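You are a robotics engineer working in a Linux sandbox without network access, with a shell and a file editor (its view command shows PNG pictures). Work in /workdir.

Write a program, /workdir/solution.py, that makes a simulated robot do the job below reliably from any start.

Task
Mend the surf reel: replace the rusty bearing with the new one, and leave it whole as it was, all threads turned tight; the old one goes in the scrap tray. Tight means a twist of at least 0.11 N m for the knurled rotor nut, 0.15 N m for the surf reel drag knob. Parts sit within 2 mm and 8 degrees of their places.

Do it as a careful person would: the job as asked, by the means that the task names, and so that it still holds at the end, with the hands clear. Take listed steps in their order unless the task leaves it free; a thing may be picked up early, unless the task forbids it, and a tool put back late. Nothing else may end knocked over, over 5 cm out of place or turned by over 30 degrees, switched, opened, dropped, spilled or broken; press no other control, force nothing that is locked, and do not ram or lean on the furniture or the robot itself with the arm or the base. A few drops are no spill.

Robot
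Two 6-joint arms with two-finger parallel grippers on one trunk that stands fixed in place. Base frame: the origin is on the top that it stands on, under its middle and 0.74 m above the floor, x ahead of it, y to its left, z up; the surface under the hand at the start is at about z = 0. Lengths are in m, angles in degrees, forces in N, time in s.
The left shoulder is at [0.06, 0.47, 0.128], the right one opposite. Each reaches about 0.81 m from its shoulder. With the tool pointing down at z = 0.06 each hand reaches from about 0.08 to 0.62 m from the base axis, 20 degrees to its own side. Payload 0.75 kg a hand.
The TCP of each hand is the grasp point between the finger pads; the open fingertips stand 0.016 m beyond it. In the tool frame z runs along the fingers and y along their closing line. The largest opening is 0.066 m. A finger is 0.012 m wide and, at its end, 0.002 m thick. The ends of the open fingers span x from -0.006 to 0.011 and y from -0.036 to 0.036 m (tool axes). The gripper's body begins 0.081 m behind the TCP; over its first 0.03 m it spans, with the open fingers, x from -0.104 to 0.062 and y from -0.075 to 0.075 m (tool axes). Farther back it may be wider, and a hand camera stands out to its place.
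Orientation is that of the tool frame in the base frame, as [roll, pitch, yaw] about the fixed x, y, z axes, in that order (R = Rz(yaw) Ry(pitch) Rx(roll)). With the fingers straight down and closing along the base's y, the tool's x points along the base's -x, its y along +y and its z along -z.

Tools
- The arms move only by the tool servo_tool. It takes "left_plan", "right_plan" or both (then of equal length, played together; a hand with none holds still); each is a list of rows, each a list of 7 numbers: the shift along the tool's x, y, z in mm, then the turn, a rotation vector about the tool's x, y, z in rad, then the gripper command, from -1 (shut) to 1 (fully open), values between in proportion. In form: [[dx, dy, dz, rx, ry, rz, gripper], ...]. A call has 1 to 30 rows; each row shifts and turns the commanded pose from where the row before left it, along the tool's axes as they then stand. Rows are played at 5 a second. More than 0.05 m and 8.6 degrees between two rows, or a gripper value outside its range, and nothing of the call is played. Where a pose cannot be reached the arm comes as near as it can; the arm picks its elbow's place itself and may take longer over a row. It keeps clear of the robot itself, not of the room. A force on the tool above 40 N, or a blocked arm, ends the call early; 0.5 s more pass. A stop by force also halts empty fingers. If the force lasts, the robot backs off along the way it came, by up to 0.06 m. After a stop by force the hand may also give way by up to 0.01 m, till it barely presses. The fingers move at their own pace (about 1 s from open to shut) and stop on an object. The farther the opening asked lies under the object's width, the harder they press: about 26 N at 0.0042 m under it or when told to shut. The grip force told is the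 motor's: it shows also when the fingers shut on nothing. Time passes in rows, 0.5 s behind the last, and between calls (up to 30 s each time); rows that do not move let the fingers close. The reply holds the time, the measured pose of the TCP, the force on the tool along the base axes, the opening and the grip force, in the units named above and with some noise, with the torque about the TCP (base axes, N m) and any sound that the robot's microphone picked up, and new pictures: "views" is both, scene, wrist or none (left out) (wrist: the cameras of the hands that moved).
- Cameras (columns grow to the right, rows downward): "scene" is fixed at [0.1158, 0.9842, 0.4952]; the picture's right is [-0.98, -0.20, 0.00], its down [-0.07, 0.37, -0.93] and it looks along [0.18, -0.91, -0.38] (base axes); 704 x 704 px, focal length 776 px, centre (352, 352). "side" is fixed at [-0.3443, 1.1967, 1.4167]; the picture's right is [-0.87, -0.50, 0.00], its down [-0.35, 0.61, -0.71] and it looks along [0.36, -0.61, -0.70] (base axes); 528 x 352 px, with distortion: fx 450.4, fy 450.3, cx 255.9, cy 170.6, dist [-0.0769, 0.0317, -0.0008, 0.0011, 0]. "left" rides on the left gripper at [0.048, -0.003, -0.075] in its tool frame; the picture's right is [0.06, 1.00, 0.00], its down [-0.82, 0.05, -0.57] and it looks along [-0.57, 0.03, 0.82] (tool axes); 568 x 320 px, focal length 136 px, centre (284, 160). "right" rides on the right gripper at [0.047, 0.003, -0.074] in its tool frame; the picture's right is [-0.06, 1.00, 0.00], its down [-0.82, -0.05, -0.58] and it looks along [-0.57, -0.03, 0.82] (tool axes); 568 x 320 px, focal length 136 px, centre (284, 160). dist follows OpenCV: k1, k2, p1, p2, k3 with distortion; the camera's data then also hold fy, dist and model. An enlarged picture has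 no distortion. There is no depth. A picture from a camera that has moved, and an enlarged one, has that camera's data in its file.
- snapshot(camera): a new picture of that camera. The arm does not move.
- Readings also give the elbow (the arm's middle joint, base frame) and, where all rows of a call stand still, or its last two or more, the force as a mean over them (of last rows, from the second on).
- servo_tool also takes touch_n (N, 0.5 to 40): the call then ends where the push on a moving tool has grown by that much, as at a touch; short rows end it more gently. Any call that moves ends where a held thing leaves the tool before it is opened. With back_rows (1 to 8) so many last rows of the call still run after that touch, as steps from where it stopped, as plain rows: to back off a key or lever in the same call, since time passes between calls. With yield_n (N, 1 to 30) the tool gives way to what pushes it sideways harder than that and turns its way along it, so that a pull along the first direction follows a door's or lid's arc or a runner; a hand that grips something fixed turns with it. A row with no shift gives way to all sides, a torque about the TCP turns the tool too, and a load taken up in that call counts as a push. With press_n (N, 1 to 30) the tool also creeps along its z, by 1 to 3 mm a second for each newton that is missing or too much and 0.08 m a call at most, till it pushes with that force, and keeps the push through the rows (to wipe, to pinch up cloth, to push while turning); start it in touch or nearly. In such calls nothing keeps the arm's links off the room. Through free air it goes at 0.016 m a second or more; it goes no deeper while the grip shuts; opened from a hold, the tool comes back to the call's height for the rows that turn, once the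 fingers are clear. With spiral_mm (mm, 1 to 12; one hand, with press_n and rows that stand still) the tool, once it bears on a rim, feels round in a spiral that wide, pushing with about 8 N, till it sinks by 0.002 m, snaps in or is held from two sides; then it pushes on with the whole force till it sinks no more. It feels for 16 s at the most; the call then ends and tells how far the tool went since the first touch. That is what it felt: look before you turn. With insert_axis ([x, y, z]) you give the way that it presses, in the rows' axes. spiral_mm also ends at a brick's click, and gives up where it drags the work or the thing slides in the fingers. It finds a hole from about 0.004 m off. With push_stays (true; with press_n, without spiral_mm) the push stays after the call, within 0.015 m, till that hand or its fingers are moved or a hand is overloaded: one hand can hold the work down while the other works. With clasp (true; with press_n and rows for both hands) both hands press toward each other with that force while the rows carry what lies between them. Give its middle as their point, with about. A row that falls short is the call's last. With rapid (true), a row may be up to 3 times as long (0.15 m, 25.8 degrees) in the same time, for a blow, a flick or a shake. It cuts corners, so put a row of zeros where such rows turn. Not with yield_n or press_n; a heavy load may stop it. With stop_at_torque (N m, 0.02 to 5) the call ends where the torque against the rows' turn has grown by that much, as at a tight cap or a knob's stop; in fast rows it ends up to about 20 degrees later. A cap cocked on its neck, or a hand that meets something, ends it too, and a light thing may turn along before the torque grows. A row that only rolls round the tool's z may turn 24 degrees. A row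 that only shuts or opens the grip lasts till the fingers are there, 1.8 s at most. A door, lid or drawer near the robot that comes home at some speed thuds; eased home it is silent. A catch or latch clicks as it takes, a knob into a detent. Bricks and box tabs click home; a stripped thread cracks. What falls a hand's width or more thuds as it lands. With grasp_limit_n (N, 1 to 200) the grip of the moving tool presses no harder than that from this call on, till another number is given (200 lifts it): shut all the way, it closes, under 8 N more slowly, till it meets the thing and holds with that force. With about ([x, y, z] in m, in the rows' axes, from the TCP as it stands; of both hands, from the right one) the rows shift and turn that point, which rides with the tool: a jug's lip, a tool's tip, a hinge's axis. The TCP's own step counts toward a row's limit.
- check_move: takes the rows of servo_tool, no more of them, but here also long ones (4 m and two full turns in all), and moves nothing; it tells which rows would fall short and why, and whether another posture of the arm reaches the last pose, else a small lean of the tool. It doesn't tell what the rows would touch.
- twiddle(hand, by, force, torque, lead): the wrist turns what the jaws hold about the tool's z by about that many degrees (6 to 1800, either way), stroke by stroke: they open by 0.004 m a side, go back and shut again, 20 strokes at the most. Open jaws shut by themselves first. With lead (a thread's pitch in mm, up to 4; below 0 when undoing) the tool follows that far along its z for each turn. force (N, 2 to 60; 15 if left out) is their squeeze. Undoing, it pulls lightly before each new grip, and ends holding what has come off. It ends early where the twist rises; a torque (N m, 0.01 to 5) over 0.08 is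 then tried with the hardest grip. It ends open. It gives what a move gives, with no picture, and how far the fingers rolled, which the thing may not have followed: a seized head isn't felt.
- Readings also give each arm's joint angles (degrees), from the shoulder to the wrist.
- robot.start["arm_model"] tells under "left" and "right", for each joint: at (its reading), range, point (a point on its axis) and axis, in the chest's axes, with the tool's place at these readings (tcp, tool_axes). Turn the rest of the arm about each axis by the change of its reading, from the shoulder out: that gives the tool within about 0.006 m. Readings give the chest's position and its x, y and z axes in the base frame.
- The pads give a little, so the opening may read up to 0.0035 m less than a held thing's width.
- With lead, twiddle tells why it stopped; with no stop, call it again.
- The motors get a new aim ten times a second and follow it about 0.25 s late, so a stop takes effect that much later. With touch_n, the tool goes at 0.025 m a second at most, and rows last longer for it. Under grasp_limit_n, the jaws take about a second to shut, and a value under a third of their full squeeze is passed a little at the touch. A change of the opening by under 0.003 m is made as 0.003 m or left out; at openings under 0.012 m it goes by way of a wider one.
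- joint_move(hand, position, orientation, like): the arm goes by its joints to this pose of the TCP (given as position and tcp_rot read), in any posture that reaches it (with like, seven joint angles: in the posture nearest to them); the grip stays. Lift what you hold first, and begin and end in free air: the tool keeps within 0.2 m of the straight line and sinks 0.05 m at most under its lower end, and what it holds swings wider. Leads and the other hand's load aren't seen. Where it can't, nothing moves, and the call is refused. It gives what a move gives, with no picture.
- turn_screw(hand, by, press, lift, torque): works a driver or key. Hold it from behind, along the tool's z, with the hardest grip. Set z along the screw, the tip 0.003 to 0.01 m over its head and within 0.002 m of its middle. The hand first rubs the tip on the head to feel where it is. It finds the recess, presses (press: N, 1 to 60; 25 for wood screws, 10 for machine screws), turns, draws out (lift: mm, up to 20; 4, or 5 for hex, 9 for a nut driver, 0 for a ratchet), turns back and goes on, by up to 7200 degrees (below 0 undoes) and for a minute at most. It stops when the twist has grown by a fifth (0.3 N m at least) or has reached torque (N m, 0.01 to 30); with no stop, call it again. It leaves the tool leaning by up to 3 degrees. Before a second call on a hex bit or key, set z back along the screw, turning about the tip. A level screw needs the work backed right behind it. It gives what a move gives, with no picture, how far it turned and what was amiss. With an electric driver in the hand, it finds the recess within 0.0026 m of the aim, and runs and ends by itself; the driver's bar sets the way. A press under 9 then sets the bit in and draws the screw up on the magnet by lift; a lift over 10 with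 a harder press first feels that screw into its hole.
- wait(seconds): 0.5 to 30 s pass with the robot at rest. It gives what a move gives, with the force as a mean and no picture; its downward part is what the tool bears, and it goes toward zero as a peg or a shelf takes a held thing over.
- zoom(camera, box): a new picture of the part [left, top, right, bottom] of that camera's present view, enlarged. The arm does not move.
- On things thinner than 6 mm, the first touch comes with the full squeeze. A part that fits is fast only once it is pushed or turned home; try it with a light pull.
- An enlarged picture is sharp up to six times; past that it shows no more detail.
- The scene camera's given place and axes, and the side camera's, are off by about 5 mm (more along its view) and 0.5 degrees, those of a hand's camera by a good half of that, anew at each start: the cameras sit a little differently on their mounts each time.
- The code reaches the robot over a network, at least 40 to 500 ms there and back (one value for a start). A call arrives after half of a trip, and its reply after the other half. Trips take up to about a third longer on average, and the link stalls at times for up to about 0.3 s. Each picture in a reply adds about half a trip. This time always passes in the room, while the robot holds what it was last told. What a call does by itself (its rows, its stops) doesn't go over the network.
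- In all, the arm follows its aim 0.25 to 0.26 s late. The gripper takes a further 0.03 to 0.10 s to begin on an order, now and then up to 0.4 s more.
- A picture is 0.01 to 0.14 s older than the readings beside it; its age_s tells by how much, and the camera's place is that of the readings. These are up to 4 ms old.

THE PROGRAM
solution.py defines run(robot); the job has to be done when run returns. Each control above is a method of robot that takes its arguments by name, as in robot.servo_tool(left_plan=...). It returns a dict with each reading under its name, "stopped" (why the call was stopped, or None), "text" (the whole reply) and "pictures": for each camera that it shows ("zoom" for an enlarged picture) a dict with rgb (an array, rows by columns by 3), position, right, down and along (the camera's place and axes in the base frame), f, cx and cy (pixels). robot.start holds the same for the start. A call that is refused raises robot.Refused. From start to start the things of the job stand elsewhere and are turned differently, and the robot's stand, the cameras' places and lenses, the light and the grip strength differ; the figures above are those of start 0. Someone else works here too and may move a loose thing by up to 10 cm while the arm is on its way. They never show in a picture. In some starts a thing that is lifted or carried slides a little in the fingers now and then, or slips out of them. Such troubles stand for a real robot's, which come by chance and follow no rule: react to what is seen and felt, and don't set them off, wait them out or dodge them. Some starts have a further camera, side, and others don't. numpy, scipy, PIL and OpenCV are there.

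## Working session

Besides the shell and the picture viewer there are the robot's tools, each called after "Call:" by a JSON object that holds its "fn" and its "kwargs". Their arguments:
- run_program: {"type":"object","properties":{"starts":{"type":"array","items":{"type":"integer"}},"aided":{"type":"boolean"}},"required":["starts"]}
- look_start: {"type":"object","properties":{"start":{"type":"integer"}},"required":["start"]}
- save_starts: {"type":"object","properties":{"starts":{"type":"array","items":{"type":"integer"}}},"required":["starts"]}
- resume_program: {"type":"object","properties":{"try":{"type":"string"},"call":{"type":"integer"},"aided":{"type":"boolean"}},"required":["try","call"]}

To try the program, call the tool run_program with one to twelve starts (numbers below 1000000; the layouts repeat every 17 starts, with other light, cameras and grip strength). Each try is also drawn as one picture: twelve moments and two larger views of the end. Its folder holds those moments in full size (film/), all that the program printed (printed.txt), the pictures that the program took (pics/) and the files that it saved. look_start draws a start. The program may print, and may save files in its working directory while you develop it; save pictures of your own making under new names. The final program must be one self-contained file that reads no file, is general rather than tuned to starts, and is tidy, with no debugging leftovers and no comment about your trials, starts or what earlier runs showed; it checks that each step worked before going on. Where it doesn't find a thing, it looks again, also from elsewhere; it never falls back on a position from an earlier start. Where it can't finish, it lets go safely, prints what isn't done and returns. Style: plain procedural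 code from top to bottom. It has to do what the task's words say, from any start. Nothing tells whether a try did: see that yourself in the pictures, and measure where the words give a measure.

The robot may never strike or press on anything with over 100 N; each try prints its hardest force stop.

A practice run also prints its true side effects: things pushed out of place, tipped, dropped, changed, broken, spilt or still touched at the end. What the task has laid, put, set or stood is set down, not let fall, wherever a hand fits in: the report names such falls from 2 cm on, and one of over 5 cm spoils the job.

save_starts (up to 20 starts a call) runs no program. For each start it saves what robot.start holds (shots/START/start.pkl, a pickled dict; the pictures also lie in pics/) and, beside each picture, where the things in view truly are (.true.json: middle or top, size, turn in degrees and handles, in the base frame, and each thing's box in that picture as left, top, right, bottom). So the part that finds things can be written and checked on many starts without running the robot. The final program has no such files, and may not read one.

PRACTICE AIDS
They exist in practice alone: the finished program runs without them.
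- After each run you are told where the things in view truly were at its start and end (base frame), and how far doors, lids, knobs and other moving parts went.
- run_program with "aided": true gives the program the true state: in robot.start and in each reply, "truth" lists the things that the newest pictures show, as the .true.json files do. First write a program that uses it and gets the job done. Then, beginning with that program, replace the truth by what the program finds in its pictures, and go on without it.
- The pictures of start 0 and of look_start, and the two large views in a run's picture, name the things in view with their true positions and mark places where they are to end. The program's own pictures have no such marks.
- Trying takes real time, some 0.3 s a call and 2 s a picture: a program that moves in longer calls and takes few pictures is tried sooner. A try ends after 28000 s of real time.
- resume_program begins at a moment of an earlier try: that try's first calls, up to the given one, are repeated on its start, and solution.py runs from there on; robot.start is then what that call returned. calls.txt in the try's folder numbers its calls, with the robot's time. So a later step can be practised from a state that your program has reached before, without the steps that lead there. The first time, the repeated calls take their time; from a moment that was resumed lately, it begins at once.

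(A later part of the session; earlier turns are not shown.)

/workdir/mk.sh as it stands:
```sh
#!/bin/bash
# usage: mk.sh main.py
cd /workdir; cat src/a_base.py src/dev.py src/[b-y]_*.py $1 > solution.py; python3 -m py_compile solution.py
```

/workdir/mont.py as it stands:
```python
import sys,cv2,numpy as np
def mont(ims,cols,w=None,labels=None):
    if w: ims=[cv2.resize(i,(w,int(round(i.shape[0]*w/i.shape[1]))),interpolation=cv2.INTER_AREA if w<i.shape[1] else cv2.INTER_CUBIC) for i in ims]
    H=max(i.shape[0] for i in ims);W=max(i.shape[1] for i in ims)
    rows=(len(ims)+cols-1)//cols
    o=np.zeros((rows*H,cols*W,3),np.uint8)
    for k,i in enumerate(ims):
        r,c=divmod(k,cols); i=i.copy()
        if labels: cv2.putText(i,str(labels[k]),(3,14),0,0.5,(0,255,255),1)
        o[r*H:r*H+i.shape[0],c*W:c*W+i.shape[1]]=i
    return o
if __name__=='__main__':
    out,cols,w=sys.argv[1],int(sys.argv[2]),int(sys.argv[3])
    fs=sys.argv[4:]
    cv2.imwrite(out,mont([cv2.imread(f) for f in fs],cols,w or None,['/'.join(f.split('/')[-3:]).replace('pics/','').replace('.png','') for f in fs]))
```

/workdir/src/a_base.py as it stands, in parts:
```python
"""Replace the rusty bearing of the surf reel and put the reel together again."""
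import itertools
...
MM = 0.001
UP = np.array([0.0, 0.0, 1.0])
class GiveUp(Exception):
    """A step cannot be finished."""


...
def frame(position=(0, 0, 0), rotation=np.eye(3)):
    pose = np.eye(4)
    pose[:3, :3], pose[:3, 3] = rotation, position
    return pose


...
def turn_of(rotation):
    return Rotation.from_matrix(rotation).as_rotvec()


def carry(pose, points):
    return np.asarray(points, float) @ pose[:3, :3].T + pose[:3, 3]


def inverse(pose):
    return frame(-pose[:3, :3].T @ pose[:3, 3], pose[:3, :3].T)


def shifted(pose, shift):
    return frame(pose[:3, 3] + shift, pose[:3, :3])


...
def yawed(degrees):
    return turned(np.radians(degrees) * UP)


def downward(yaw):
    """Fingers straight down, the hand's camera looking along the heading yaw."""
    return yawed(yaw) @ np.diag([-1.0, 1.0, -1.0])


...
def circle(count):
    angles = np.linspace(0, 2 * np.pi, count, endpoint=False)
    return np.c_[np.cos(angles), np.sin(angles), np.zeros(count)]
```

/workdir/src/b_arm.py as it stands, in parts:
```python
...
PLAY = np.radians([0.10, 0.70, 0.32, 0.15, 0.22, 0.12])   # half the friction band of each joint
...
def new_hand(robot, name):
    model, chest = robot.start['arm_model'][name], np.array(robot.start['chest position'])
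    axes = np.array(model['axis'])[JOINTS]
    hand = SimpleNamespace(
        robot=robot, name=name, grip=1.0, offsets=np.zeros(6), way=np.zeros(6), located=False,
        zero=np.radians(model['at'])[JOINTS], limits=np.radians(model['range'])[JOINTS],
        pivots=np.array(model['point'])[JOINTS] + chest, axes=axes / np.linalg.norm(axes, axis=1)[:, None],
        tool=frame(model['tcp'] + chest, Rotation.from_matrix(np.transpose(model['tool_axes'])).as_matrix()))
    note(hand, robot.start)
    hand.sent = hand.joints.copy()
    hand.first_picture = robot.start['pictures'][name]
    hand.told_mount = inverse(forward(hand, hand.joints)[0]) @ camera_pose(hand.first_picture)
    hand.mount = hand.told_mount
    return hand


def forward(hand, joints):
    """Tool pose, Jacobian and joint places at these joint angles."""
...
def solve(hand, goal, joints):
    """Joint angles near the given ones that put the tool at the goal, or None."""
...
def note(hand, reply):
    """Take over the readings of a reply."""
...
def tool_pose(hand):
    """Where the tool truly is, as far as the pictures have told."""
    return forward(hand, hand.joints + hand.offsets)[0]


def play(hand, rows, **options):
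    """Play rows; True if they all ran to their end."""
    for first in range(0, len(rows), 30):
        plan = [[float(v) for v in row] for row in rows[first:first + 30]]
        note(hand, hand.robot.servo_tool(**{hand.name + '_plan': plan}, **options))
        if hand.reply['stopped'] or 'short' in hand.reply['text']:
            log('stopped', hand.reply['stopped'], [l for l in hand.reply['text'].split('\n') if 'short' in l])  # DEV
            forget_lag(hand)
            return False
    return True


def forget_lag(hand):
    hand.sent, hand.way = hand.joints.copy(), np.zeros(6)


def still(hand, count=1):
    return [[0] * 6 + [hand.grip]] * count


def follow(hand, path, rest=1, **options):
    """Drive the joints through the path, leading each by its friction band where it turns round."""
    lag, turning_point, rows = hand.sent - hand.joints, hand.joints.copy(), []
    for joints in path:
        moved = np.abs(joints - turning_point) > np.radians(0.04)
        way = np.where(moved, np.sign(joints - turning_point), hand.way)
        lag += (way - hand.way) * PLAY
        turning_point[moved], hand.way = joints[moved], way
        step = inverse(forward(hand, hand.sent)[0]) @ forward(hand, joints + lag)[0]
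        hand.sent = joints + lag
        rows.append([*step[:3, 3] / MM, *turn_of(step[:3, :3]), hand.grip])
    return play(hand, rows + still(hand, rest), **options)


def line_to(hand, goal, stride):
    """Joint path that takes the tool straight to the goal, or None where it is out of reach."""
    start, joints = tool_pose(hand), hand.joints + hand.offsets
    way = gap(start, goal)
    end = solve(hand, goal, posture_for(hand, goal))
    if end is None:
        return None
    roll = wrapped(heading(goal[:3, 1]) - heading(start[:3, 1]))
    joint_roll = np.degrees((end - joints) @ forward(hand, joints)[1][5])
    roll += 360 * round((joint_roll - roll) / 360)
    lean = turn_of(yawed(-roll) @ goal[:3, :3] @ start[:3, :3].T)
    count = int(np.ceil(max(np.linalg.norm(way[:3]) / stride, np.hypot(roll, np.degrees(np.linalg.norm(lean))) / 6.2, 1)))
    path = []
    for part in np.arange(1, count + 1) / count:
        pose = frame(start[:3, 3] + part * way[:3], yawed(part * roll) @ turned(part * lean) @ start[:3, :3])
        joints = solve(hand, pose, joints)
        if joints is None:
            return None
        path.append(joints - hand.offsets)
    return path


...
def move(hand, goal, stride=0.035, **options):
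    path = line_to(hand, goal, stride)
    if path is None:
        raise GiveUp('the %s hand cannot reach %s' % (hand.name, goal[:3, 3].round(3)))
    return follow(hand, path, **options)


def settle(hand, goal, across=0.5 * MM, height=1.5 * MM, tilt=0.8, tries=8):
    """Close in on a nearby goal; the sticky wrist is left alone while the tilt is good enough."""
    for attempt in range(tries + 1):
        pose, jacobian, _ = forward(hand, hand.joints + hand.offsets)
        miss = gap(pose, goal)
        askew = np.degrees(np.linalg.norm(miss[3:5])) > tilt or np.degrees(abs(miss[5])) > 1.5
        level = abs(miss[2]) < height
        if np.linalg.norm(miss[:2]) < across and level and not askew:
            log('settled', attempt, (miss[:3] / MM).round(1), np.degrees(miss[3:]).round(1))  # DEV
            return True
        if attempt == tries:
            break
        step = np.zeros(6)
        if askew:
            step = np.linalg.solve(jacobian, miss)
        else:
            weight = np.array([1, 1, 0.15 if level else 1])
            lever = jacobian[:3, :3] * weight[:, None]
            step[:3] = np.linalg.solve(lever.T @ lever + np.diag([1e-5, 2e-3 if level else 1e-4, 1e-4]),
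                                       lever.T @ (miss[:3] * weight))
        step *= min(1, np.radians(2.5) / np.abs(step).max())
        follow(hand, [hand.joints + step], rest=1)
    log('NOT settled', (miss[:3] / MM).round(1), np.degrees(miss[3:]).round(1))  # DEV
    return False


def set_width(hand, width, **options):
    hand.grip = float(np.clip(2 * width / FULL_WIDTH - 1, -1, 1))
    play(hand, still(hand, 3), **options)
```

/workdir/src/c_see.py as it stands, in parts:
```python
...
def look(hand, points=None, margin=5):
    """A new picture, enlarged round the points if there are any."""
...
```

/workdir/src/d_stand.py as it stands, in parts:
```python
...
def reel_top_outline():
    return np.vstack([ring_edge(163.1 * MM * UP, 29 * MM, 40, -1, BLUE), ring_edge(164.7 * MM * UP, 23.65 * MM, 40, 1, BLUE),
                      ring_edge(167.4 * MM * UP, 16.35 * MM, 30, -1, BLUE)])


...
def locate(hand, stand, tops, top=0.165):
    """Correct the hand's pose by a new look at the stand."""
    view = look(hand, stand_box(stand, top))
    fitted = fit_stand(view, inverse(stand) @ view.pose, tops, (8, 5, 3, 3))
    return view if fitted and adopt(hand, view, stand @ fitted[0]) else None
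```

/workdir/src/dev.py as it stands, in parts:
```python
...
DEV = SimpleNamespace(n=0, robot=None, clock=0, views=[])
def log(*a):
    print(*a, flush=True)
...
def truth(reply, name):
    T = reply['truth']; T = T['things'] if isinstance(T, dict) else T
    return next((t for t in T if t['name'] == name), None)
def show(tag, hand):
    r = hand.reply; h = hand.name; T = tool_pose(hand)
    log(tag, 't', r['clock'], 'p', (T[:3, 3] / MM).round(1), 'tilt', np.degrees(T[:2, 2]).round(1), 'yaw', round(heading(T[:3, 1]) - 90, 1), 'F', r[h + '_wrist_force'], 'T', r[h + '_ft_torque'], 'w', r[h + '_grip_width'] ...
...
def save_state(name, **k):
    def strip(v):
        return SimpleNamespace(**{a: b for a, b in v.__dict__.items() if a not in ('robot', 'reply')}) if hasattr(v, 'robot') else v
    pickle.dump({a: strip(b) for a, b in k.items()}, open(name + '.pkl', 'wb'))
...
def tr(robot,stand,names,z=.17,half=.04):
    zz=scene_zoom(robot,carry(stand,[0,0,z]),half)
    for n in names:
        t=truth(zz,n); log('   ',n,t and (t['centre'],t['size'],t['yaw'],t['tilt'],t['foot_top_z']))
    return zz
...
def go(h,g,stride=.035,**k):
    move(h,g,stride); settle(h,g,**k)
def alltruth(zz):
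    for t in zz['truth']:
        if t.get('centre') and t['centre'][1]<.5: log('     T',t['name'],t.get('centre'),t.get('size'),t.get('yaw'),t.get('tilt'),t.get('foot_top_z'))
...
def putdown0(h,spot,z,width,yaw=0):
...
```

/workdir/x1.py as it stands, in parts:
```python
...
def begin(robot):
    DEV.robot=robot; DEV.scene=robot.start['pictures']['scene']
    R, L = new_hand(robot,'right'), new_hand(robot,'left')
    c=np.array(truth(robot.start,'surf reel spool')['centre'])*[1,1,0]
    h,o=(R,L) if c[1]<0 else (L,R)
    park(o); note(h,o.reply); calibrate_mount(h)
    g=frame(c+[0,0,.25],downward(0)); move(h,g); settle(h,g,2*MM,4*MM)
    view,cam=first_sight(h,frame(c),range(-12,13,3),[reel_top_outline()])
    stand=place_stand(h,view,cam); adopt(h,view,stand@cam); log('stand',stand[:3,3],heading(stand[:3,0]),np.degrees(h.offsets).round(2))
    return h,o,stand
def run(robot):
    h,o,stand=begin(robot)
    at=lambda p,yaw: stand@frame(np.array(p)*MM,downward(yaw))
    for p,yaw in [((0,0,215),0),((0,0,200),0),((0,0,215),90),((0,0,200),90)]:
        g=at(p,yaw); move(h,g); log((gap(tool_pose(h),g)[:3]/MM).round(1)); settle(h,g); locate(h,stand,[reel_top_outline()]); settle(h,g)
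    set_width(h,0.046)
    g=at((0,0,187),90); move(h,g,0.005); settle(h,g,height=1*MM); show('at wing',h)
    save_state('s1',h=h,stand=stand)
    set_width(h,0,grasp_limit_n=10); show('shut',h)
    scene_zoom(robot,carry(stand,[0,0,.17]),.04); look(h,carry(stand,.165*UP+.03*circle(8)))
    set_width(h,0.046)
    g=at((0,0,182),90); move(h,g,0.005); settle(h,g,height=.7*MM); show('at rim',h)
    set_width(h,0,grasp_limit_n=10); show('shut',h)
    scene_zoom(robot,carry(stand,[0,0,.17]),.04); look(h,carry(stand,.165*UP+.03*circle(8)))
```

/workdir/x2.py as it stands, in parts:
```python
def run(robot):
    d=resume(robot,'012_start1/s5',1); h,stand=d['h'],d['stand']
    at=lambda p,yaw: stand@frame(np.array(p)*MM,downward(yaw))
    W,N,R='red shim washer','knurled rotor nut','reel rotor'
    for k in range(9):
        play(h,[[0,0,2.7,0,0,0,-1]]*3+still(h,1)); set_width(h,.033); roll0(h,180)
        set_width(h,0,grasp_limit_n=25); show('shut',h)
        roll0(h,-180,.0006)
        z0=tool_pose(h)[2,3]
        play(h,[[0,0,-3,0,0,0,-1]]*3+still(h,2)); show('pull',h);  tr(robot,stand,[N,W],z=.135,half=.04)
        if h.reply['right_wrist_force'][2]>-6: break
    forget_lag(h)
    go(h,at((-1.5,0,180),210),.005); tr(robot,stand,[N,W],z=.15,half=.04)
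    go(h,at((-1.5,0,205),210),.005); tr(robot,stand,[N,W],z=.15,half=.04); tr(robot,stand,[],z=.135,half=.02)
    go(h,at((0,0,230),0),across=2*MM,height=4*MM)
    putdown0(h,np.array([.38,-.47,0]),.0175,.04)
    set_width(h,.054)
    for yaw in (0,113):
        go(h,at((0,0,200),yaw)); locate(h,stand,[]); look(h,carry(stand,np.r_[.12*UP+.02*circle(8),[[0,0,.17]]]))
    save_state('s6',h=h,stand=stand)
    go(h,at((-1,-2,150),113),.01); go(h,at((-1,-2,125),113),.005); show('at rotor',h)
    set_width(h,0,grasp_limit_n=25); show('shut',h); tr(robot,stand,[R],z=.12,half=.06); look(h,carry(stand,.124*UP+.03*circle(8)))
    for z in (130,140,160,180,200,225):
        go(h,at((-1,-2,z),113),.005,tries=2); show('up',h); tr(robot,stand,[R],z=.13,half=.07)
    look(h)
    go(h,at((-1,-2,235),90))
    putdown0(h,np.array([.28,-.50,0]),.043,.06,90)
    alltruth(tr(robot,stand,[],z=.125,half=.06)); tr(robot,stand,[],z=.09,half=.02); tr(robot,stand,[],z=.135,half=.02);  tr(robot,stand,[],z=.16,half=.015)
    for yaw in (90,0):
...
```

```bash
cd /workdir; grep -v "^     T" runs/013_start1/printed.txt | cut -c1-200 | head -60; ls runs/013_start1/pics/*.png | wc -l; python3 mont.py v/a.png 5 320 runs/013_start1/pics/*zoom.png
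```

```text
stopped None ['right hand out of reach, approached as far as the arm can: row 1 (row 1: joint 6 at its end (1 is at the shoulder); short by 0.001 m and 22.0 degrees)']
shut t 500.4 p [ 289.4 -183.9  153.9] tilt [-1.4  0.4] yaw -125.1 F [3.6, -1.1, -0.3] T [-0.06, -0.23, -0.06] w 0.0062 31.1  ['stops so far: 1, the hardest at 52 N']
pull t 504.6 p [ 291.2 -181.   154.1] tilt [-1.   0.5] yaw 55.0 F [12.7, 10.4, -18.8] T [0.18, -0.53, 0.02] w 0.0062 30.6  ['stops so far: 1, the hardest at 52 N']
    knurled rotor nut ([0.29, -0.18, 0.129], [0.025, 0.025, 0.01], -90.0, 0, [0.124, 0.134])
    red shim washer ([0.381, -0.469, 0.002], [0.019, 0.019, 0.004], 175.0, 0, [0.0, 0.004])
shut t 513.8 p [ 289.3 -183.8  151.9] tilt [-1.6 -0.1] yaw -125.1 F [5.0, 0.8, 0.3] T [-0.08, -0.17, -0.05] w 0.0101 26.3  ['stops so far: 1, the hardest at 52 N']
pull t 518.1 p [ 290.9 -181.7  152.7] tilt [-1.5  0. ] yaw 54.0 F [13.1, 10.5, -21.3] T [0.3, -0.29, -0.06] w 0.0099 25.3  ['stops so far: 1, the hardest at 52 N']
    knurled rotor nut ([0.29, -0.18, 0.129], [0.025, 0.025, 0.01], -90.0, 0, [0.124, 0.134])
    red shim washer ([0.381, -0.469, 0.002], [0.019, 0.019, 0.004], 175.0, 0, [0.0, 0.004])
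shut t 526.8 p [ 288.9 -184.1  152.7] tilt [-1.7 -0.4] yaw -125.0 F [5.4, 1.7, -0.3] T [-0.06, 0.1, -0.02] w 0.0101 26.0  ['stops so far: 1, the hardest at 52 N']
pull t 531.0 p [ 291.8 -180.5  154.4] tilt [-1.2  0.3] yaw 54.6 F [12.2, 11.5, -20.3] T [0.19, -0.56, 0.01] w 0.0062 30.5  ['stops so far: 1, the hardest at 52 N']
    knurled rotor nut ([0.29, -0.18, 0.129], [0.025, 0.025, 0.01], -90.0, 0, [0.124, 0.134])
    red shim washer ([0.381, -0.469, 0.002], [0.019, 0.019, 0.004], 175.0, 0, [0.0, 0.004])
shut t 539.6 p [ 289.4 -183.7  154.9] tilt [-1.7 -0.3] yaw -125.3 F [5.2, 0.5, 0.3] T [-0.34, -0.11, -0.12] w 0.0062 23.0  ['stops so far: 1, the hardest at 52 N']
pull t 543.9 p [ 291.1 -180.9  155.6] tilt [-1.3 -0.1] yaw 55.0 F [13.2, 10.4, -21.2] T [0.14, -0.45, 0.01] w 0.0062 23.1  ['stops so far: 1, the hardest at 52 N']
    knurled rotor nut ([0.29, -0.18, 0.129], [0.025, 0.025, 0.01], -90.0, 0, [0.124, 0.134])
    red shim washer ([0.381, -0.469, 0.002], [0.019, 0.019, 0.004], 175.0, 0, [0.0, 0.004])
shut t 552.4 p [ 289.2 -183.7  156.5] tilt [-1.6 -0.4] yaw -125.1 F [4.2, 1.3, -0.5] T [-0.2, -0.06, -0.03] w 0.0062 30.4  ['stops so far: 1, the hardest at 52 N']
pull t 556.8 p [ 291.4 -180.8  156.8] tilt [-1.4 -0. ] yaw 55.0 F [14.5, 12.1, -21.8] T [0.21, -0.56, 0.01] w 0.0062 30.7  ['stops so far: 1, the hardest at 52 N']
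    knurled rotor nut ([0.29, -0.18, 0.129], [0.025, 0.025, 0.01], -90.0, 0, [0.124, 0.134])
    red shim washer ([0.381, -0.469, 0.002], [0.019, 0.019, 0.004], 175.0, 0, [0.0, 0.004])
shut t 565.9 p [ 289.1 -183.9  158. ] tilt [-1.8 -0.3] yaw -125.2 F [5.4, 1.5, -0.6] T [-0.2, -0.11, -0.04] w 0.0062 30.6  ['stops so far: 1, the hardest at 52 N']
pull t 570.2 p [ 291.4 -180.9  158.4] tilt [-1.5 -0. ] yaw 55.0 F [12.9, 12.0, -24.0] T [0.19, -0.59, 0.04] w 0.0062 30.8  ['stops so far: 1, the hardest at 52 N']
    knurled rotor nut ([0.29, -0.18, 0.129], [0.025, 0.025, 0.01], -90.0, 0, [0.124, 0.134])
    red shim washer ([0.381, -0.469, 0.002], [0.019, 0.019, 0.004], 175.0, 0, [0.0, 0.004])
shut t 579.5 p [ 289.2 -183.6  159.4] tilt [-1.6 -0.3] yaw -125.1 F [5.1, 1.5, -0.6] T [-0.19, -0.06, -0.03] w 0.0062 31.1  ['stops so far: 1, the hardest at 52 N']
pull t 583.8 p [ 291.6 -180.1  160.1] tilt [-1.1  0.3] yaw 54.8 F [15.7, 14.0, -25.0] T [0.18, -0.55, -0.01] w 0.0062 31.2  ['stops so far: 1, the hardest at 52 N']
    knurled rotor nut ([0.29, -0.18, 0.129], [0.025, 0.025, 0.01], -90.0, 0, [0.124, 0.134])
    red shim washer ([0.381, -0.469, 0.002], [0.019, 0.019, 0.004], 175.0, 0, [0.0, 0.004])
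shut t 592.6 p [ 289.4 -183.7  161.1] tilt [-1.6 -0.3] yaw -125.1 F [4.2, -0.2, 0.1] T [-0.3, -0.12, -0.07] w 0.0062 30.8  ['stops so far: 1, the hardest at 52 N']
pull t 596.9 p [ 291.4 -181.   161.4] tilt [-1.4  0. ] yaw 54.5 F [13.3, 12.7, -23.7] T [0.15, -0.5, 0.0] w 0.0062 30.8  ['stops so far: 1, the hardest at 52 N']
    knurled rotor nut ([0.29, -0.18, 0.129], [0.025, 0.025, 0.01], -90.0, 0, [0.124, 0.134])
    red shim washer ([0.381, -0.469, 0.002], [0.019, 0.019, 0.004], 175.0, 0, [0.0, 0.004])
shut t 605.8 p [ 289.3 -183.6  163. ] tilt [-1.8 -0.3] yaw -125.1 F [4.9, 0.5, 0.0] T [-0.22, -0.04, -0.03] w 0.0062 30.8  ['stops so far: 1, the hardest at 52 N']
pull t 610.0 p [ 290.7 -181.6  163.3] tilt [-1.5 -0.1] yaw 54.4 F [11.6, 11.3, -22.2] T [0.16, -0.5, -0.03] w 0.0062 30.9  ['stops so far: 1, the hardest at 52 N']
    knurled rotor nut ([0.29, -0.18, 0.129], [0.025, 0.025, 0.01], -90.0, 0, [0.124, 0.134])
    red shim washer ([0.381, -0.469, 0.002], [0.019, 0.019, 0.004], 175.0, 0, [0.0, 0.004])
stopped stopped in row 24 (right hand): the force on the tool passed its limit at 47 N (the readings are from after the stop); the commanded pose is now the measured one []
NOT settled [-4.8 -1.3 10.4] [ 0.7 -0.1  7.3]
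    knurled rotor nut ([0.29, -0.18, 0.129], [0.025, 0.025, 0.01], -90.0, 0, [0.124, 0.134])
    red shim washer ([0.381, -0.469, 0.002], [0.019, 0.019, 0.004], 175.0, 0, [0.0, 0.004])
stopped stopped in row 3 (right hand): the force on the tool passed its limit at 49 N (the readings are from after the stop); the commanded pose is now the measured one []
stopped stopped in row 2 (right hand): the force on the tool passed its limit at 45 N (the readings are from after the stop); the commanded pose is now the measured one []
stopped stopped in row 2 (right hand): the force on the tool passed its limit at 47 N (the readings are from after the stop); the commanded pose is now the measured one []
stopped stopped in row 2 (right hand): the force on the tool passed its limit at 48 N (the readings are from after the stop); the commanded pose is now the measured one []
stopped stopped in row 2 (right hand): the force on the tool passed its limit at 48 N (the readings are from after the stop); the commanded pose is now the measured one []
stopped stopped in row 2 (right hand): the force on the tool passed its limit at 51 N (the readings are from after the stop); the commanded pose is now the measured one []
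stopped stopped in row 2 (right hand): the force on the tool passed its limit at 48 N (the readings are from after the stop); the commanded pose is now the measured one []
stopped stopped in row 2 (right hand): the force on the tool passed its limit at 48 N (the readings are from after the stop); the commanded pose is now the measured one []
stopped stopped in row 2 (right hand): the force on the tool passed its limit at 49 N (the readings are from after the stop); the commanded pose is now the measured one []
NOT settled [-4.4 -2.2 35.2] [ 1.4 -0.7  2. ]
    knurled rotor nut ([0.29, -0.18, 0.129], [0.025, 0.025, 0.01], -90.0, 0, [0.124, 0.134])
    red shim washer ([0.381, -0.469, 0.002], [0.019, 0.019, 0.004], 175.0, 0, [0.0, 0.004])
stopped stopped in row 9 (right hand): the held thing left the tool; the commanded pose is now the measured one []
NOT settled [-2.  -0.3 38.1] [  -1.6   -0.8 -135.3]
settled 1 [ 0.8  0.4 -2.2] [-0.1  0.6 -0. ]
settled 2 [-0.6 -0.3 -0.1] [ 0.1  0.1 -0.1]
down t 665.3 p [ 378.9 -468.9   22.2] tilt [-0.7  0.1] yaw -0.4 F [0.1, 0.8, 0.9] T [-0.04, 0.06, 0.01] w 0.0 26.2  ['stops so far: 11, the hardest at 52 N']
down t 666.8 p [ 380.8 -470.4   20.5] tilt [0.2 0.2] yaw 0.2 F [-1.6, 0.5, 11.3] T [0.0, 0.19, 0.01] w 0.0 25.3  ['stops so far: 11, the hardest at 52 N']
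settled 1 [-1.4  0.1  2.4] [-0.2 -0.2 -0.4]
36
```

View /workdir/v/a.png

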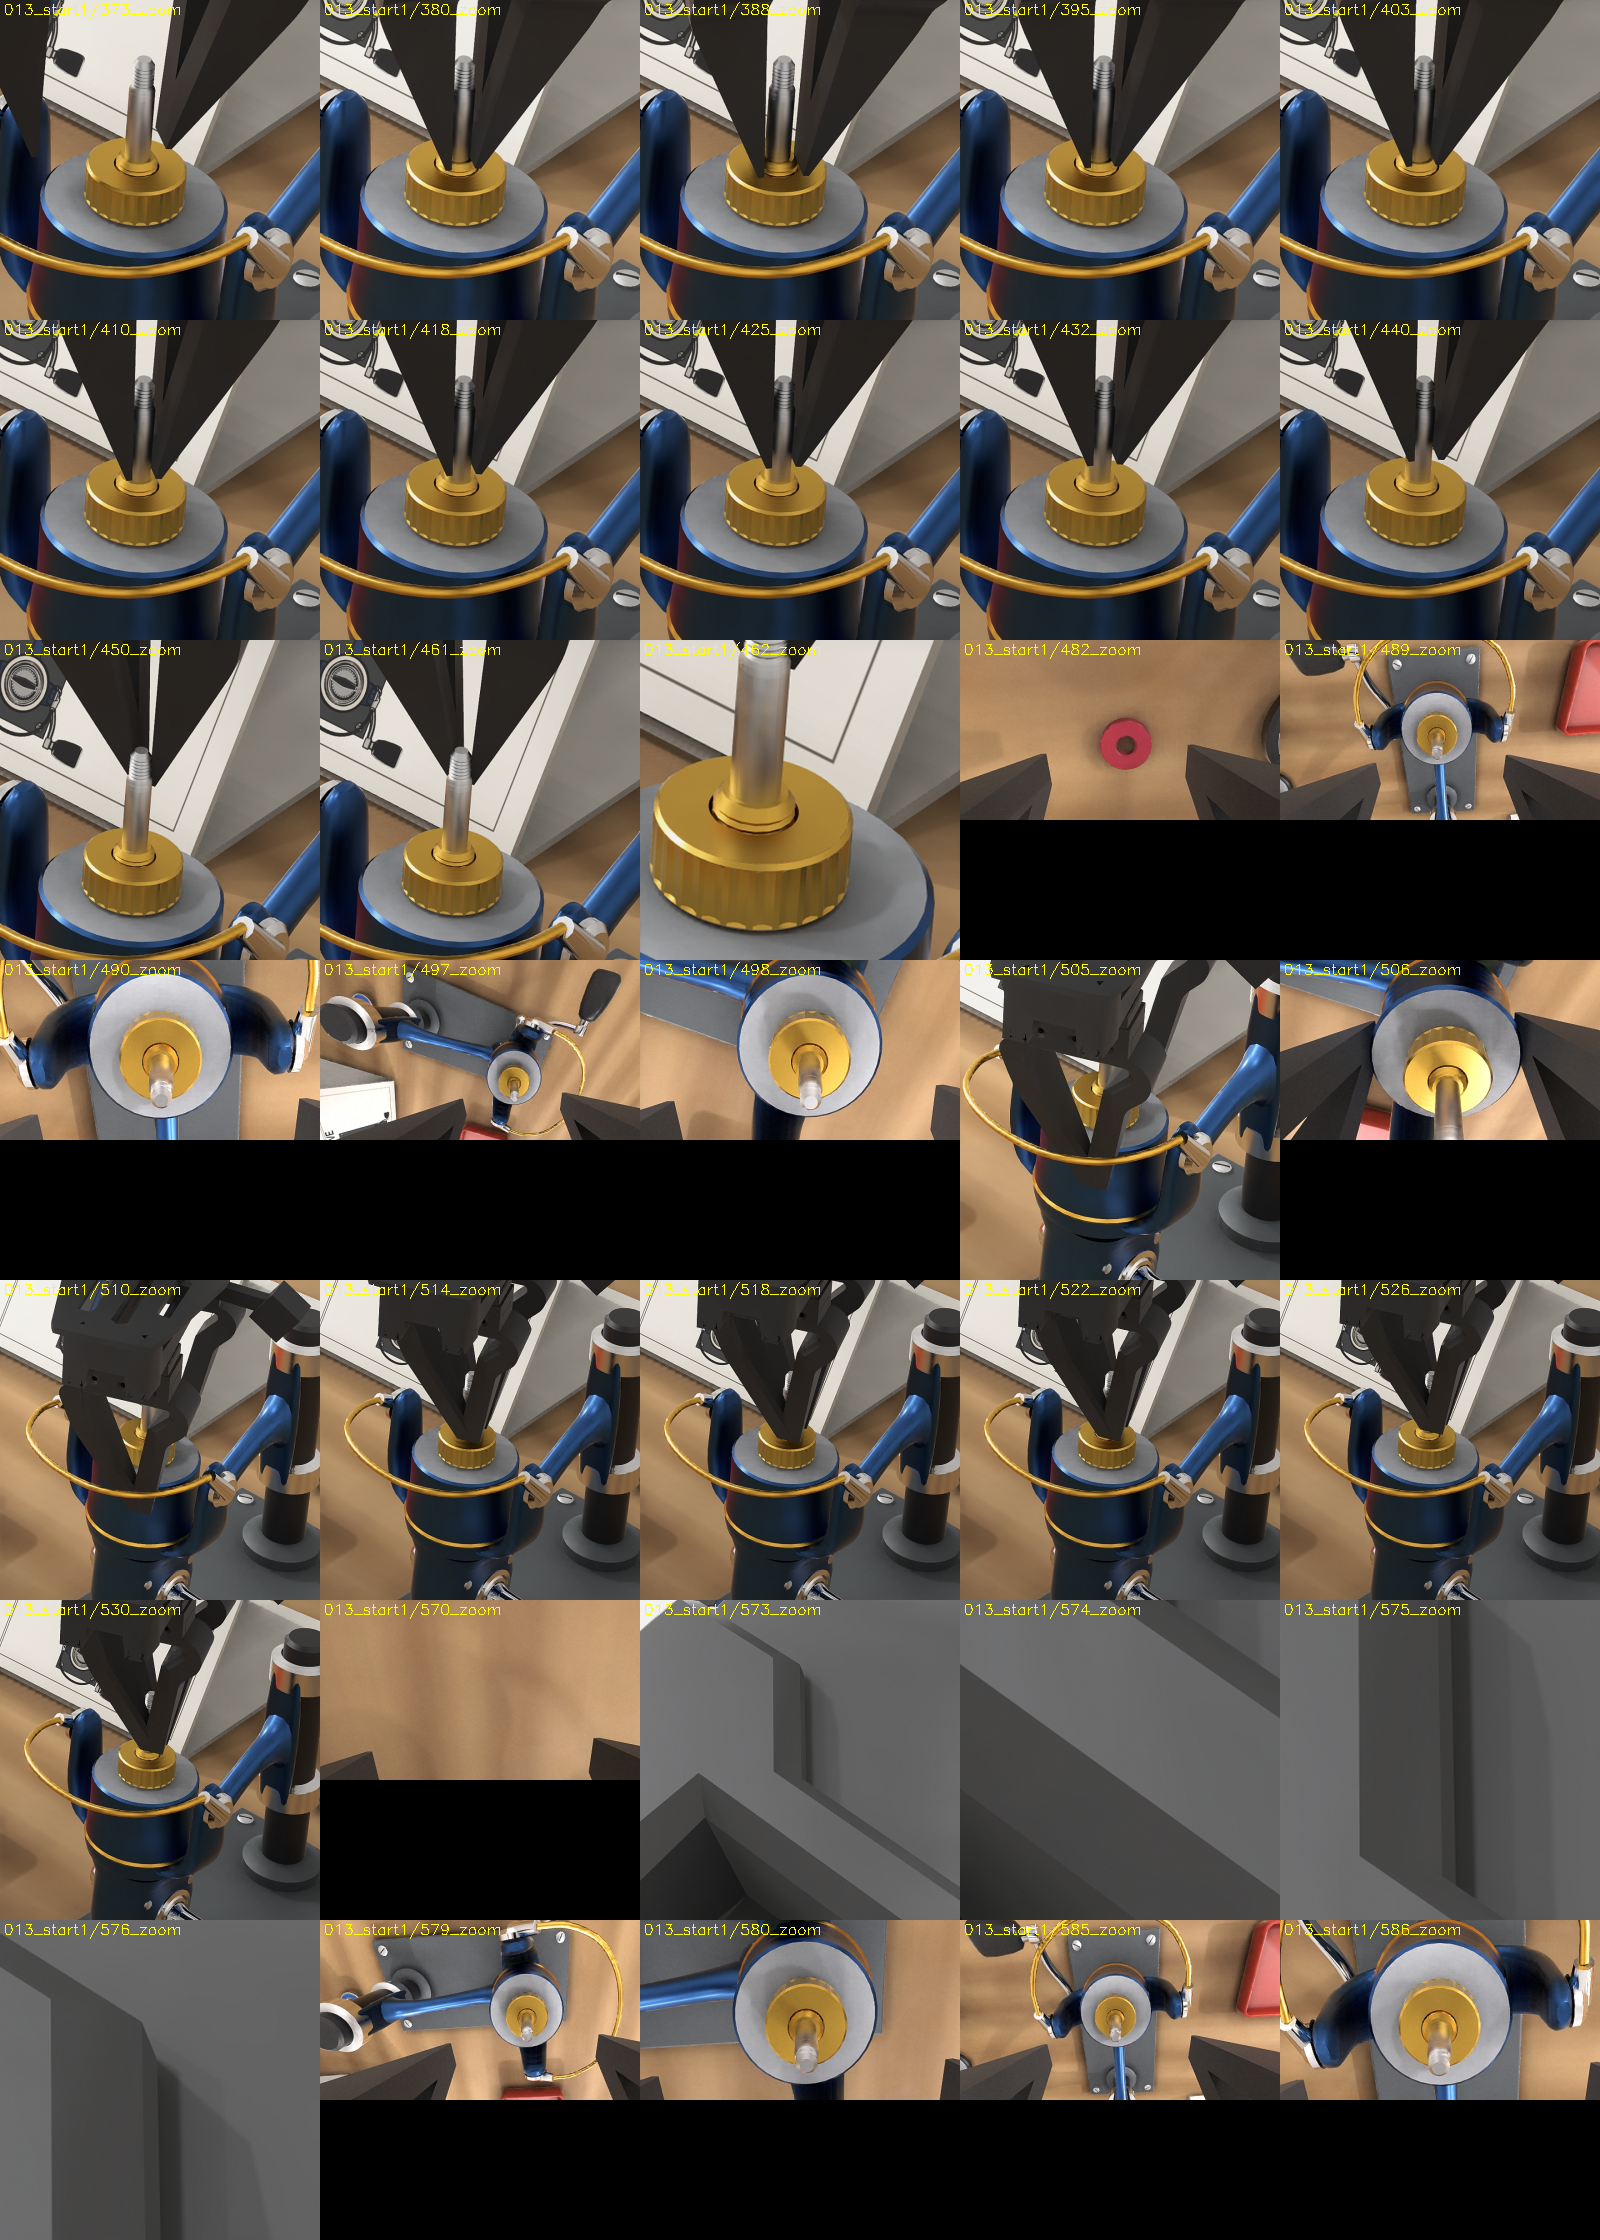

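```bash
cd /workdir
python3 - <<'EOF'
s=open('src/b_arm.py').read()
s=s[:s.index('def play(hand')]+'''def play(hand, rows, **options):
    """Play rows; a stop ends the step that asked for them."""
    for first in range(0, len(rows), 30):
        plan = [[float(v) for v in row] for row in rows[first:first + 30]]
        note(hand, hand.robot.servo_tool(**{hand.name + '_plan': plan}, **options))
        if hand.reply['stopped'] or 'short by' in hand.reply['text']:
            log('stopped', hand.reply['stopped'], [l for l in hand.reply['text'].split('\\n') if 'short' in l])  # DEV
            hand.sent, hand.way = hand.joints.copy(), np.zeros(6)
            raise Setback(hand.reply['stopped'] or 'the arm fell short')


def still(hand, count=1):
    return [[0] * 6 + [hand.grip]] * count


def command(hand, aims, rest=1, **options):
    """Send the motors through these joint angles."""
    rows = []
    for aim in aims:
        step = inverse(forward(hand, hand.sent)[0]) @ forward(hand, aim)[0]
        rows.append([*step[:3, 3] / MM, *turn_of(step[:3, :3]), hand.grip])
        hand.sent = aim
    play(hand, rows + still(hand, rest), **options)


def follow(hand, path, rest=1, **options):
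    """Drive the joints through the path, leading each by its friction band where it turns round."""
    lag, turning_point, aims = hand.sent - hand.joints, hand.joints.copy(), []
    for joints in path:
        moved = np.abs(joints - turning_point) > np.radians(0.04)
        way = np.where(moved, np.sign(joints - turning_point), hand.way)
        lag += (way - hand.way) * PLAY
        turning_point[moved], hand.way = joints[moved], way
        aims.append(joints + lag)
    command(hand, aims, rest, **options)


def relax(hand):
    """Stop pushing on whatever the tool touches."""
    hand.way = np.zeros(6)
    command(hand, [hand.joints + hand.sag])


def roll(hand, degrees, sink=0.0, **options):
    """Turn about the tool's own axis, clockwise from above, and advance along it."""
    count = int(np.ceil(abs(degrees) / 23))
    goal = forward(hand, hand.sent)[0] @ frame([0, 0, sink], yawed(degrees))
    hand.sent = solve(hand, goal, hand.sent + np.radians([0, 0, 0, 0, 0, degrees]))
    play(hand, [[0, 0, sink / MM / count, 0, 0, np.radians(degrees / count), hand.grip]] * count, **options)


'''+s[s.index('def line_to('):]
s=s.replace("    return follow(hand, path, **options)","    follow(hand, path, **options)")
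s=s.replace("""            log('settled', attempt,""","""            hand.sag = hand.sent - hand.joints - hand.way * PLAY
            log('settled', attempt,""")
s=s.replace("way=np.zeros(6), located=False,","way=np.zeros(6), sag=np.zeros(6), located=False,")
open('src/b_arm.py','w').write(s)
s=open('src/a_base.py').read()
s=s.replace('''    """A step cannot be finished."""
''','''    """The job cannot be finished."""


class Setback(Exception):
    """A step went wrong and may be tried again."""
''')
open('src/a_base.py','w').write(s)
EOF
cat > x3.py <<'EOF'
exec(open('/workdir/x1.py').read().split('def run(')[0])
K,S,W,N,R,B='surf reel drag knob','surf reel spool','red shim washer','knurled rotor nut','reel rotor','rusty bearing'
def grab(h,lo,hi):
    set_width(h,0); show('grab',h)
    if not lo<h.width<hi: raise GiveUp('bad width')
def tug(h):
    before,sent,way=tool_pose(h),h.sent,h.way
    move(h,shifted(before,6*MM*UP),2*MM,rest=2); show('tug',h)
    if tool_pose(h)[2,3]-before[2,3]>3.5*MM: return True
    h.way=way; command(h,[sent]); return False
def lift(h,z):
    T=tool_pose(h); g=shifted(T,(z-T[2,3])*UP); move(h,g,4*MM); show('lifted',h)
def unscrew(h,stand,stroke,pitch,open_w,lo,hi,first,name):
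    for k in range(30):
        grab(h,lo,hi); roll(h,-stroke,-pitch*stroke/360)
        if k>=first:
            tr(h.robot,stand,[name,R],z=.14,half=.04)
            if tug(h): log('OFF after',(k+1)*stroke); return
        set_width(h,open_w); roll(h,stroke)
def run(robot):
    h,o,stand=begin(robot)
    at=lambda p,yaw,x=0: stand@frame(np.array(p)*MM,downward(yaw))@frame([-x*MM,0,0])
    set_width(h,.046); go(h,at((0,0,205),-90)); locate(h,stand,[reel_top_outline()]); go(h,at((0,0,187),-90),.005,height=1*MM)
    unscrew(h,stand,180,1*MM,.048,.004,.009,6,K); lift(h,.22)
    putdown0(h,np.array([.38,-.40,0]),.027,.03)
    set_width(h,.066); go(h,at((0,0,200),90)); locate(h,stand,[reel_top_outline()[:80]]); go(h,at((0,0,171),90,1),.005,height=1*MM)
    grab(h,.054,.06); look(h,carry(stand,.165*UP+.03*circle(8))); lift(h,.235); putdown0(h,np.array([.30,-.40,0]),.054,.066)
    set_width(h,.03); go(h,at((0,0,200),90)); locate(h,stand,[]); go(h,at((0,0,153.5),90,3),.005,height=.7*MM)
    grab(h,.016,.02); look(h,carry(stand,.14*UP+.015*circle(8))); lift(h,.2); putdown0(h,np.array([.38,-.47,0]),.0165,.035)
    set_width(h,.033); go(h,at((0,0,200),-90)); locate(h,stand,[]); go(h,at((0,0,144),-90),.005,height=.7*MM)
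    unscrew(h,stand,180,1.25*MM,.033,.022,.026,13,N); lift(h,.2); tr(robot,stand,[],z=.135,half=.025)
    putdown0(h,np.array([.38,-.53,0]),.019,.04)
    set_width(h,.054)
    for yaw in (0,90):
        go(h,at((0,0,200),yaw)); locate(h,stand,[]); look(h,carry(stand,np.r_[.12*UP+.02*circle(8),[[0,0,.17]]]))
    yaw=90+truth(tr(robot,stand,[R]),R)['yaw']+90
    go(h,at((0,0,150),yaw,2),.01); go(h,at((0,0,125),yaw,2),.005); show('at rotor',h)
    grab(h,.035,.05); tr(robot,stand,[R],z=.12,half=.06); look(h,carry(stand,.124*UP+.03*circle(8)))
    for z in (.14,.17,.225):
        lift(h,z); tr(robot,stand,[R],z=.13,half=.07)
    look(h)
    putdown0(h,np.array([.28,-.52,0]),.043,.06,90)
    go(h,at((0,0,200),0)); alltruth(tr(robot,stand,[],z=.125,half=.06)); tr(robot,stand,[],z=.09,half=.02); tr(robot,stand,[],z=.135,half=.02);  tr(robot,stand,[],z=.16,half=.015)
    for yaw in (-90,0,90):
        go(h,at((0,0,200),yaw)); locate(h,stand,[]); look(h,carry(stand,np.r_[.09*UP+.02*circle(8),[[0,0,.17]]]))
    save_state('s7',h=h,stand=stand)
EOF
./mk.sh x3.py
```

```text
(no output)
```

Call:
{"fn": "run_program", "kwargs": {"starts": [1], "aided": true}}

```text
start 1: the program ran to its end; ended at 485 s after 273 calls; force stops 0; side effects: none; picture: runs/014_start1/film.png
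truly, at the start (base frame, m): new bearing middle [0.482, -0.169, 0.005], turned 61.0 degrees; reel rotor middle [0.275, -0.18, 0.114], turned -90.0 degrees; surf reel spool middle [0.29, -0.18, 0.141], turned -90.0 degrees; surf reel drag knob middle [0.29, -0.18, 0.169], turned -90.0 degrees; scrap top [0.29, 0.01, 0.004], turned -90.0 degrees; yellow ferrule cap middle [0.345, 0.56, 0.009], turned 90.0 degrees; winding check middle [0.245, 0.56, 0.005], turned -90.0 degrees; tapered fore grip middle [0.375, 0.63, 0.017], turned -90.0 degrees; red lock nut middle [0.245, 0.63, 0.007], turned 90.0 degrees; reel seat middle [0.375, 0.7, 0.037], turned -90.0 degrees; scrap tray middle [0.29, 0.01, 0.012], turned -90.0 degrees
truly, at the end (base frame, m): new bearing middle [0.482, -0.169, 0.005], turned 61.0 degrees; reel rotor middle [0.266, -0.524, 0.032], turned -93.0 degrees; surf reel spool middle [0.298, -0.399, 0.024], turned -173.0 degrees; surf reel drag knob middle [0.377, -0.399, 0.009], turned -1.0 degrees; rusty bearing middle [0.29, -0.18, 0.086], turned -90.0 degrees; scrap top [0.29, 0.01, 0.004], turned -90.0 degrees; scrap tray middle [0.29, 0.01, 0.012], turned -90.0 degrees; yellow ferrule cap middle [0.345, 0.56, 0.009], turned 90.0 degrees; winding check middle [0.245, 0.56, 0.005], turned -90.0 degrees; tapered fore grip middle [0.375, 0.63, 0.017], turned -90.0 degrees; red lock nut middle [0.245, 0.63, 0.007], turned 90.0 degrees; reel seat middle [0.375, 0.7, 0.037], turned -90.0 degrees; leaflet middle [0.541, 0.131, 0.133], turned -89.0 degrees
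tilt [-0.1 -0.2] yaw -267.9 F [-2.0, -0.6, -0.2] T [0.0, 0.01, 0.01] w 0.0468 33.1  []
    reel rotor ([0.276, -0.179, 0.114], [0.094, 0.079, 0.064], -91.0, 0, [0.082, 0.146])
lifted t 411.3 p [ 291.1 -179.1  139.2] tilt [-0.4 -0.2] yaw -267.8 F [0.2, 0.8, -2.5] T [0.03, -0.04, 0.0] w 0.0468 33.4  []
    reel rotor ([0.276, -0.18, 0.129], [0.094, 0.079, 0.064], -91.0, 0, [0.097, 0.161])
lifted t 414.5 p [ 291.4 -178.8  170.1] tilt [-0.5 -0.2] yaw -267.8 F [0.4, 0.3, -1.9] T [0.04, -0.04, -0.01] w 0.0468 33.0  []
    reel rotor ([0.276, -0.179, 0.16], [0.094, 0.079, 0.064], -91.0, 0, [0.127, 0.192])
lifted t 418.8 p [ 293.1 -178.9  225.7] tilt [-0.2  0. ] yaw -268.3 F [-0.9, 0.5, -1.6] T [0.06, -0.01, -0.03] w 0.0468 32.9  []
    reel rotor ([0.278, -0.179, 0.215], [0.094, 0.079, 0.064], -92.0, 0, [0.183, 0.247])
settled 1 [ 0.7 -0.2 -1.6] [-0.2  0.7  0.4]
settled 5 [-0.2 -0.3  1.1] [-0.1 -0.4  0.2]
down t 434.1 p [ 280.4 -520.    49.4] tilt [ 0.1 -0.2] yaw -269.7 F [-1.4, 0.8, 1.1] T [0.03, 0.06, 0.04] w 0.0468 33.3  []
down t 435.5 p [ 280.1 -519.1   46.3] tilt [0.1 0.1] yaw -269.6 F [0.6, -0.4, 1.2] T [-0.03, 0.08, 0.03] w 0.0468 32.9  []
down t 437.1 p [ 279.9 -520.4   43.7] tilt [-0.1 -0.1] yaw 89.6 F [-0.2, -0.4, 0.8] T [0.04, 0.07, 0.02] w 0.0468 33.2  []
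down t 438.5 p [ 280.2 -519.3   42.2] tilt [-0.1  0.3] yaw 90.0 F [1.2, -0.3, 0.3] T [-0.01, 0.04, 0.0] w 0.0468 32.8  []
down t 439.9 p [ 280.4 -519.5   41.4] tilt [0. 0.] yaw -269.9 F [-1.3, 1.4, 10.5] T [0.08, 0.38, -0.07] w 0.0468 33.4  []
settled 0 [-0.3  1.5  0.5] [0.4 0.3 0.3]
settled 2 [0.2 0.1 1.2] [-0.  -0.1 -0. ]
     T new bearing [0.482, -0.169, 0.005] [0.024, 0.024, 0.009] 61.0 0 [0.0, 0.009]
     T reel rotor [0.266, -0.524, 0.032] [0.094, 0.079, 0.064] -93.0 0 [0.0, 0.064]
     T surf reel spool [0.298, -0.399, 0.024] [0.059, 0.059, 0.048] -173.0 0 [0.0, 0.048]
     T surf reel drag knob [0.377, -0.399, 0.009] [0.039, 0.039, 0.018] -1.0 0 [0.0, 0.018]
     T rusty bearing [0.29, -0.18, 0.086] [0.024, 0.024, 0.009] -90.0 0 [0.081, 0.09]
     T scrap tray [0.29, 0.01, 0.012] [0.11, 0.085, 0.024] -90.0 0 [0.0, 0.024]
     T leaflet [0.541, 0.131, 0.133] [0.42, 0.193, 0.265] -89.0 0 [0.0, 0.265]
settled 7 [ 0.1 -0.4 -1.4] [0.4 0.2 0.1]
stand fit 20 46 68 0 [ 0.1  1.4 -0.9] [-0.12 -0.16 -0.09]
settled 4 [0.1 0.3 1.3] [-0.1 -0.5 -0.1]
stand fit 22 47 74 0 [ 0.5 -0.3  0.5] [0.01 0.24 0.04]
settled 1 [-0.  -0.5 -0.9] [-0.1  0.5 -0.1]
stand fit 24 45 65 0 [-0.7 -0.6  0.3] [ 0.08 -0.1   0.09]
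```

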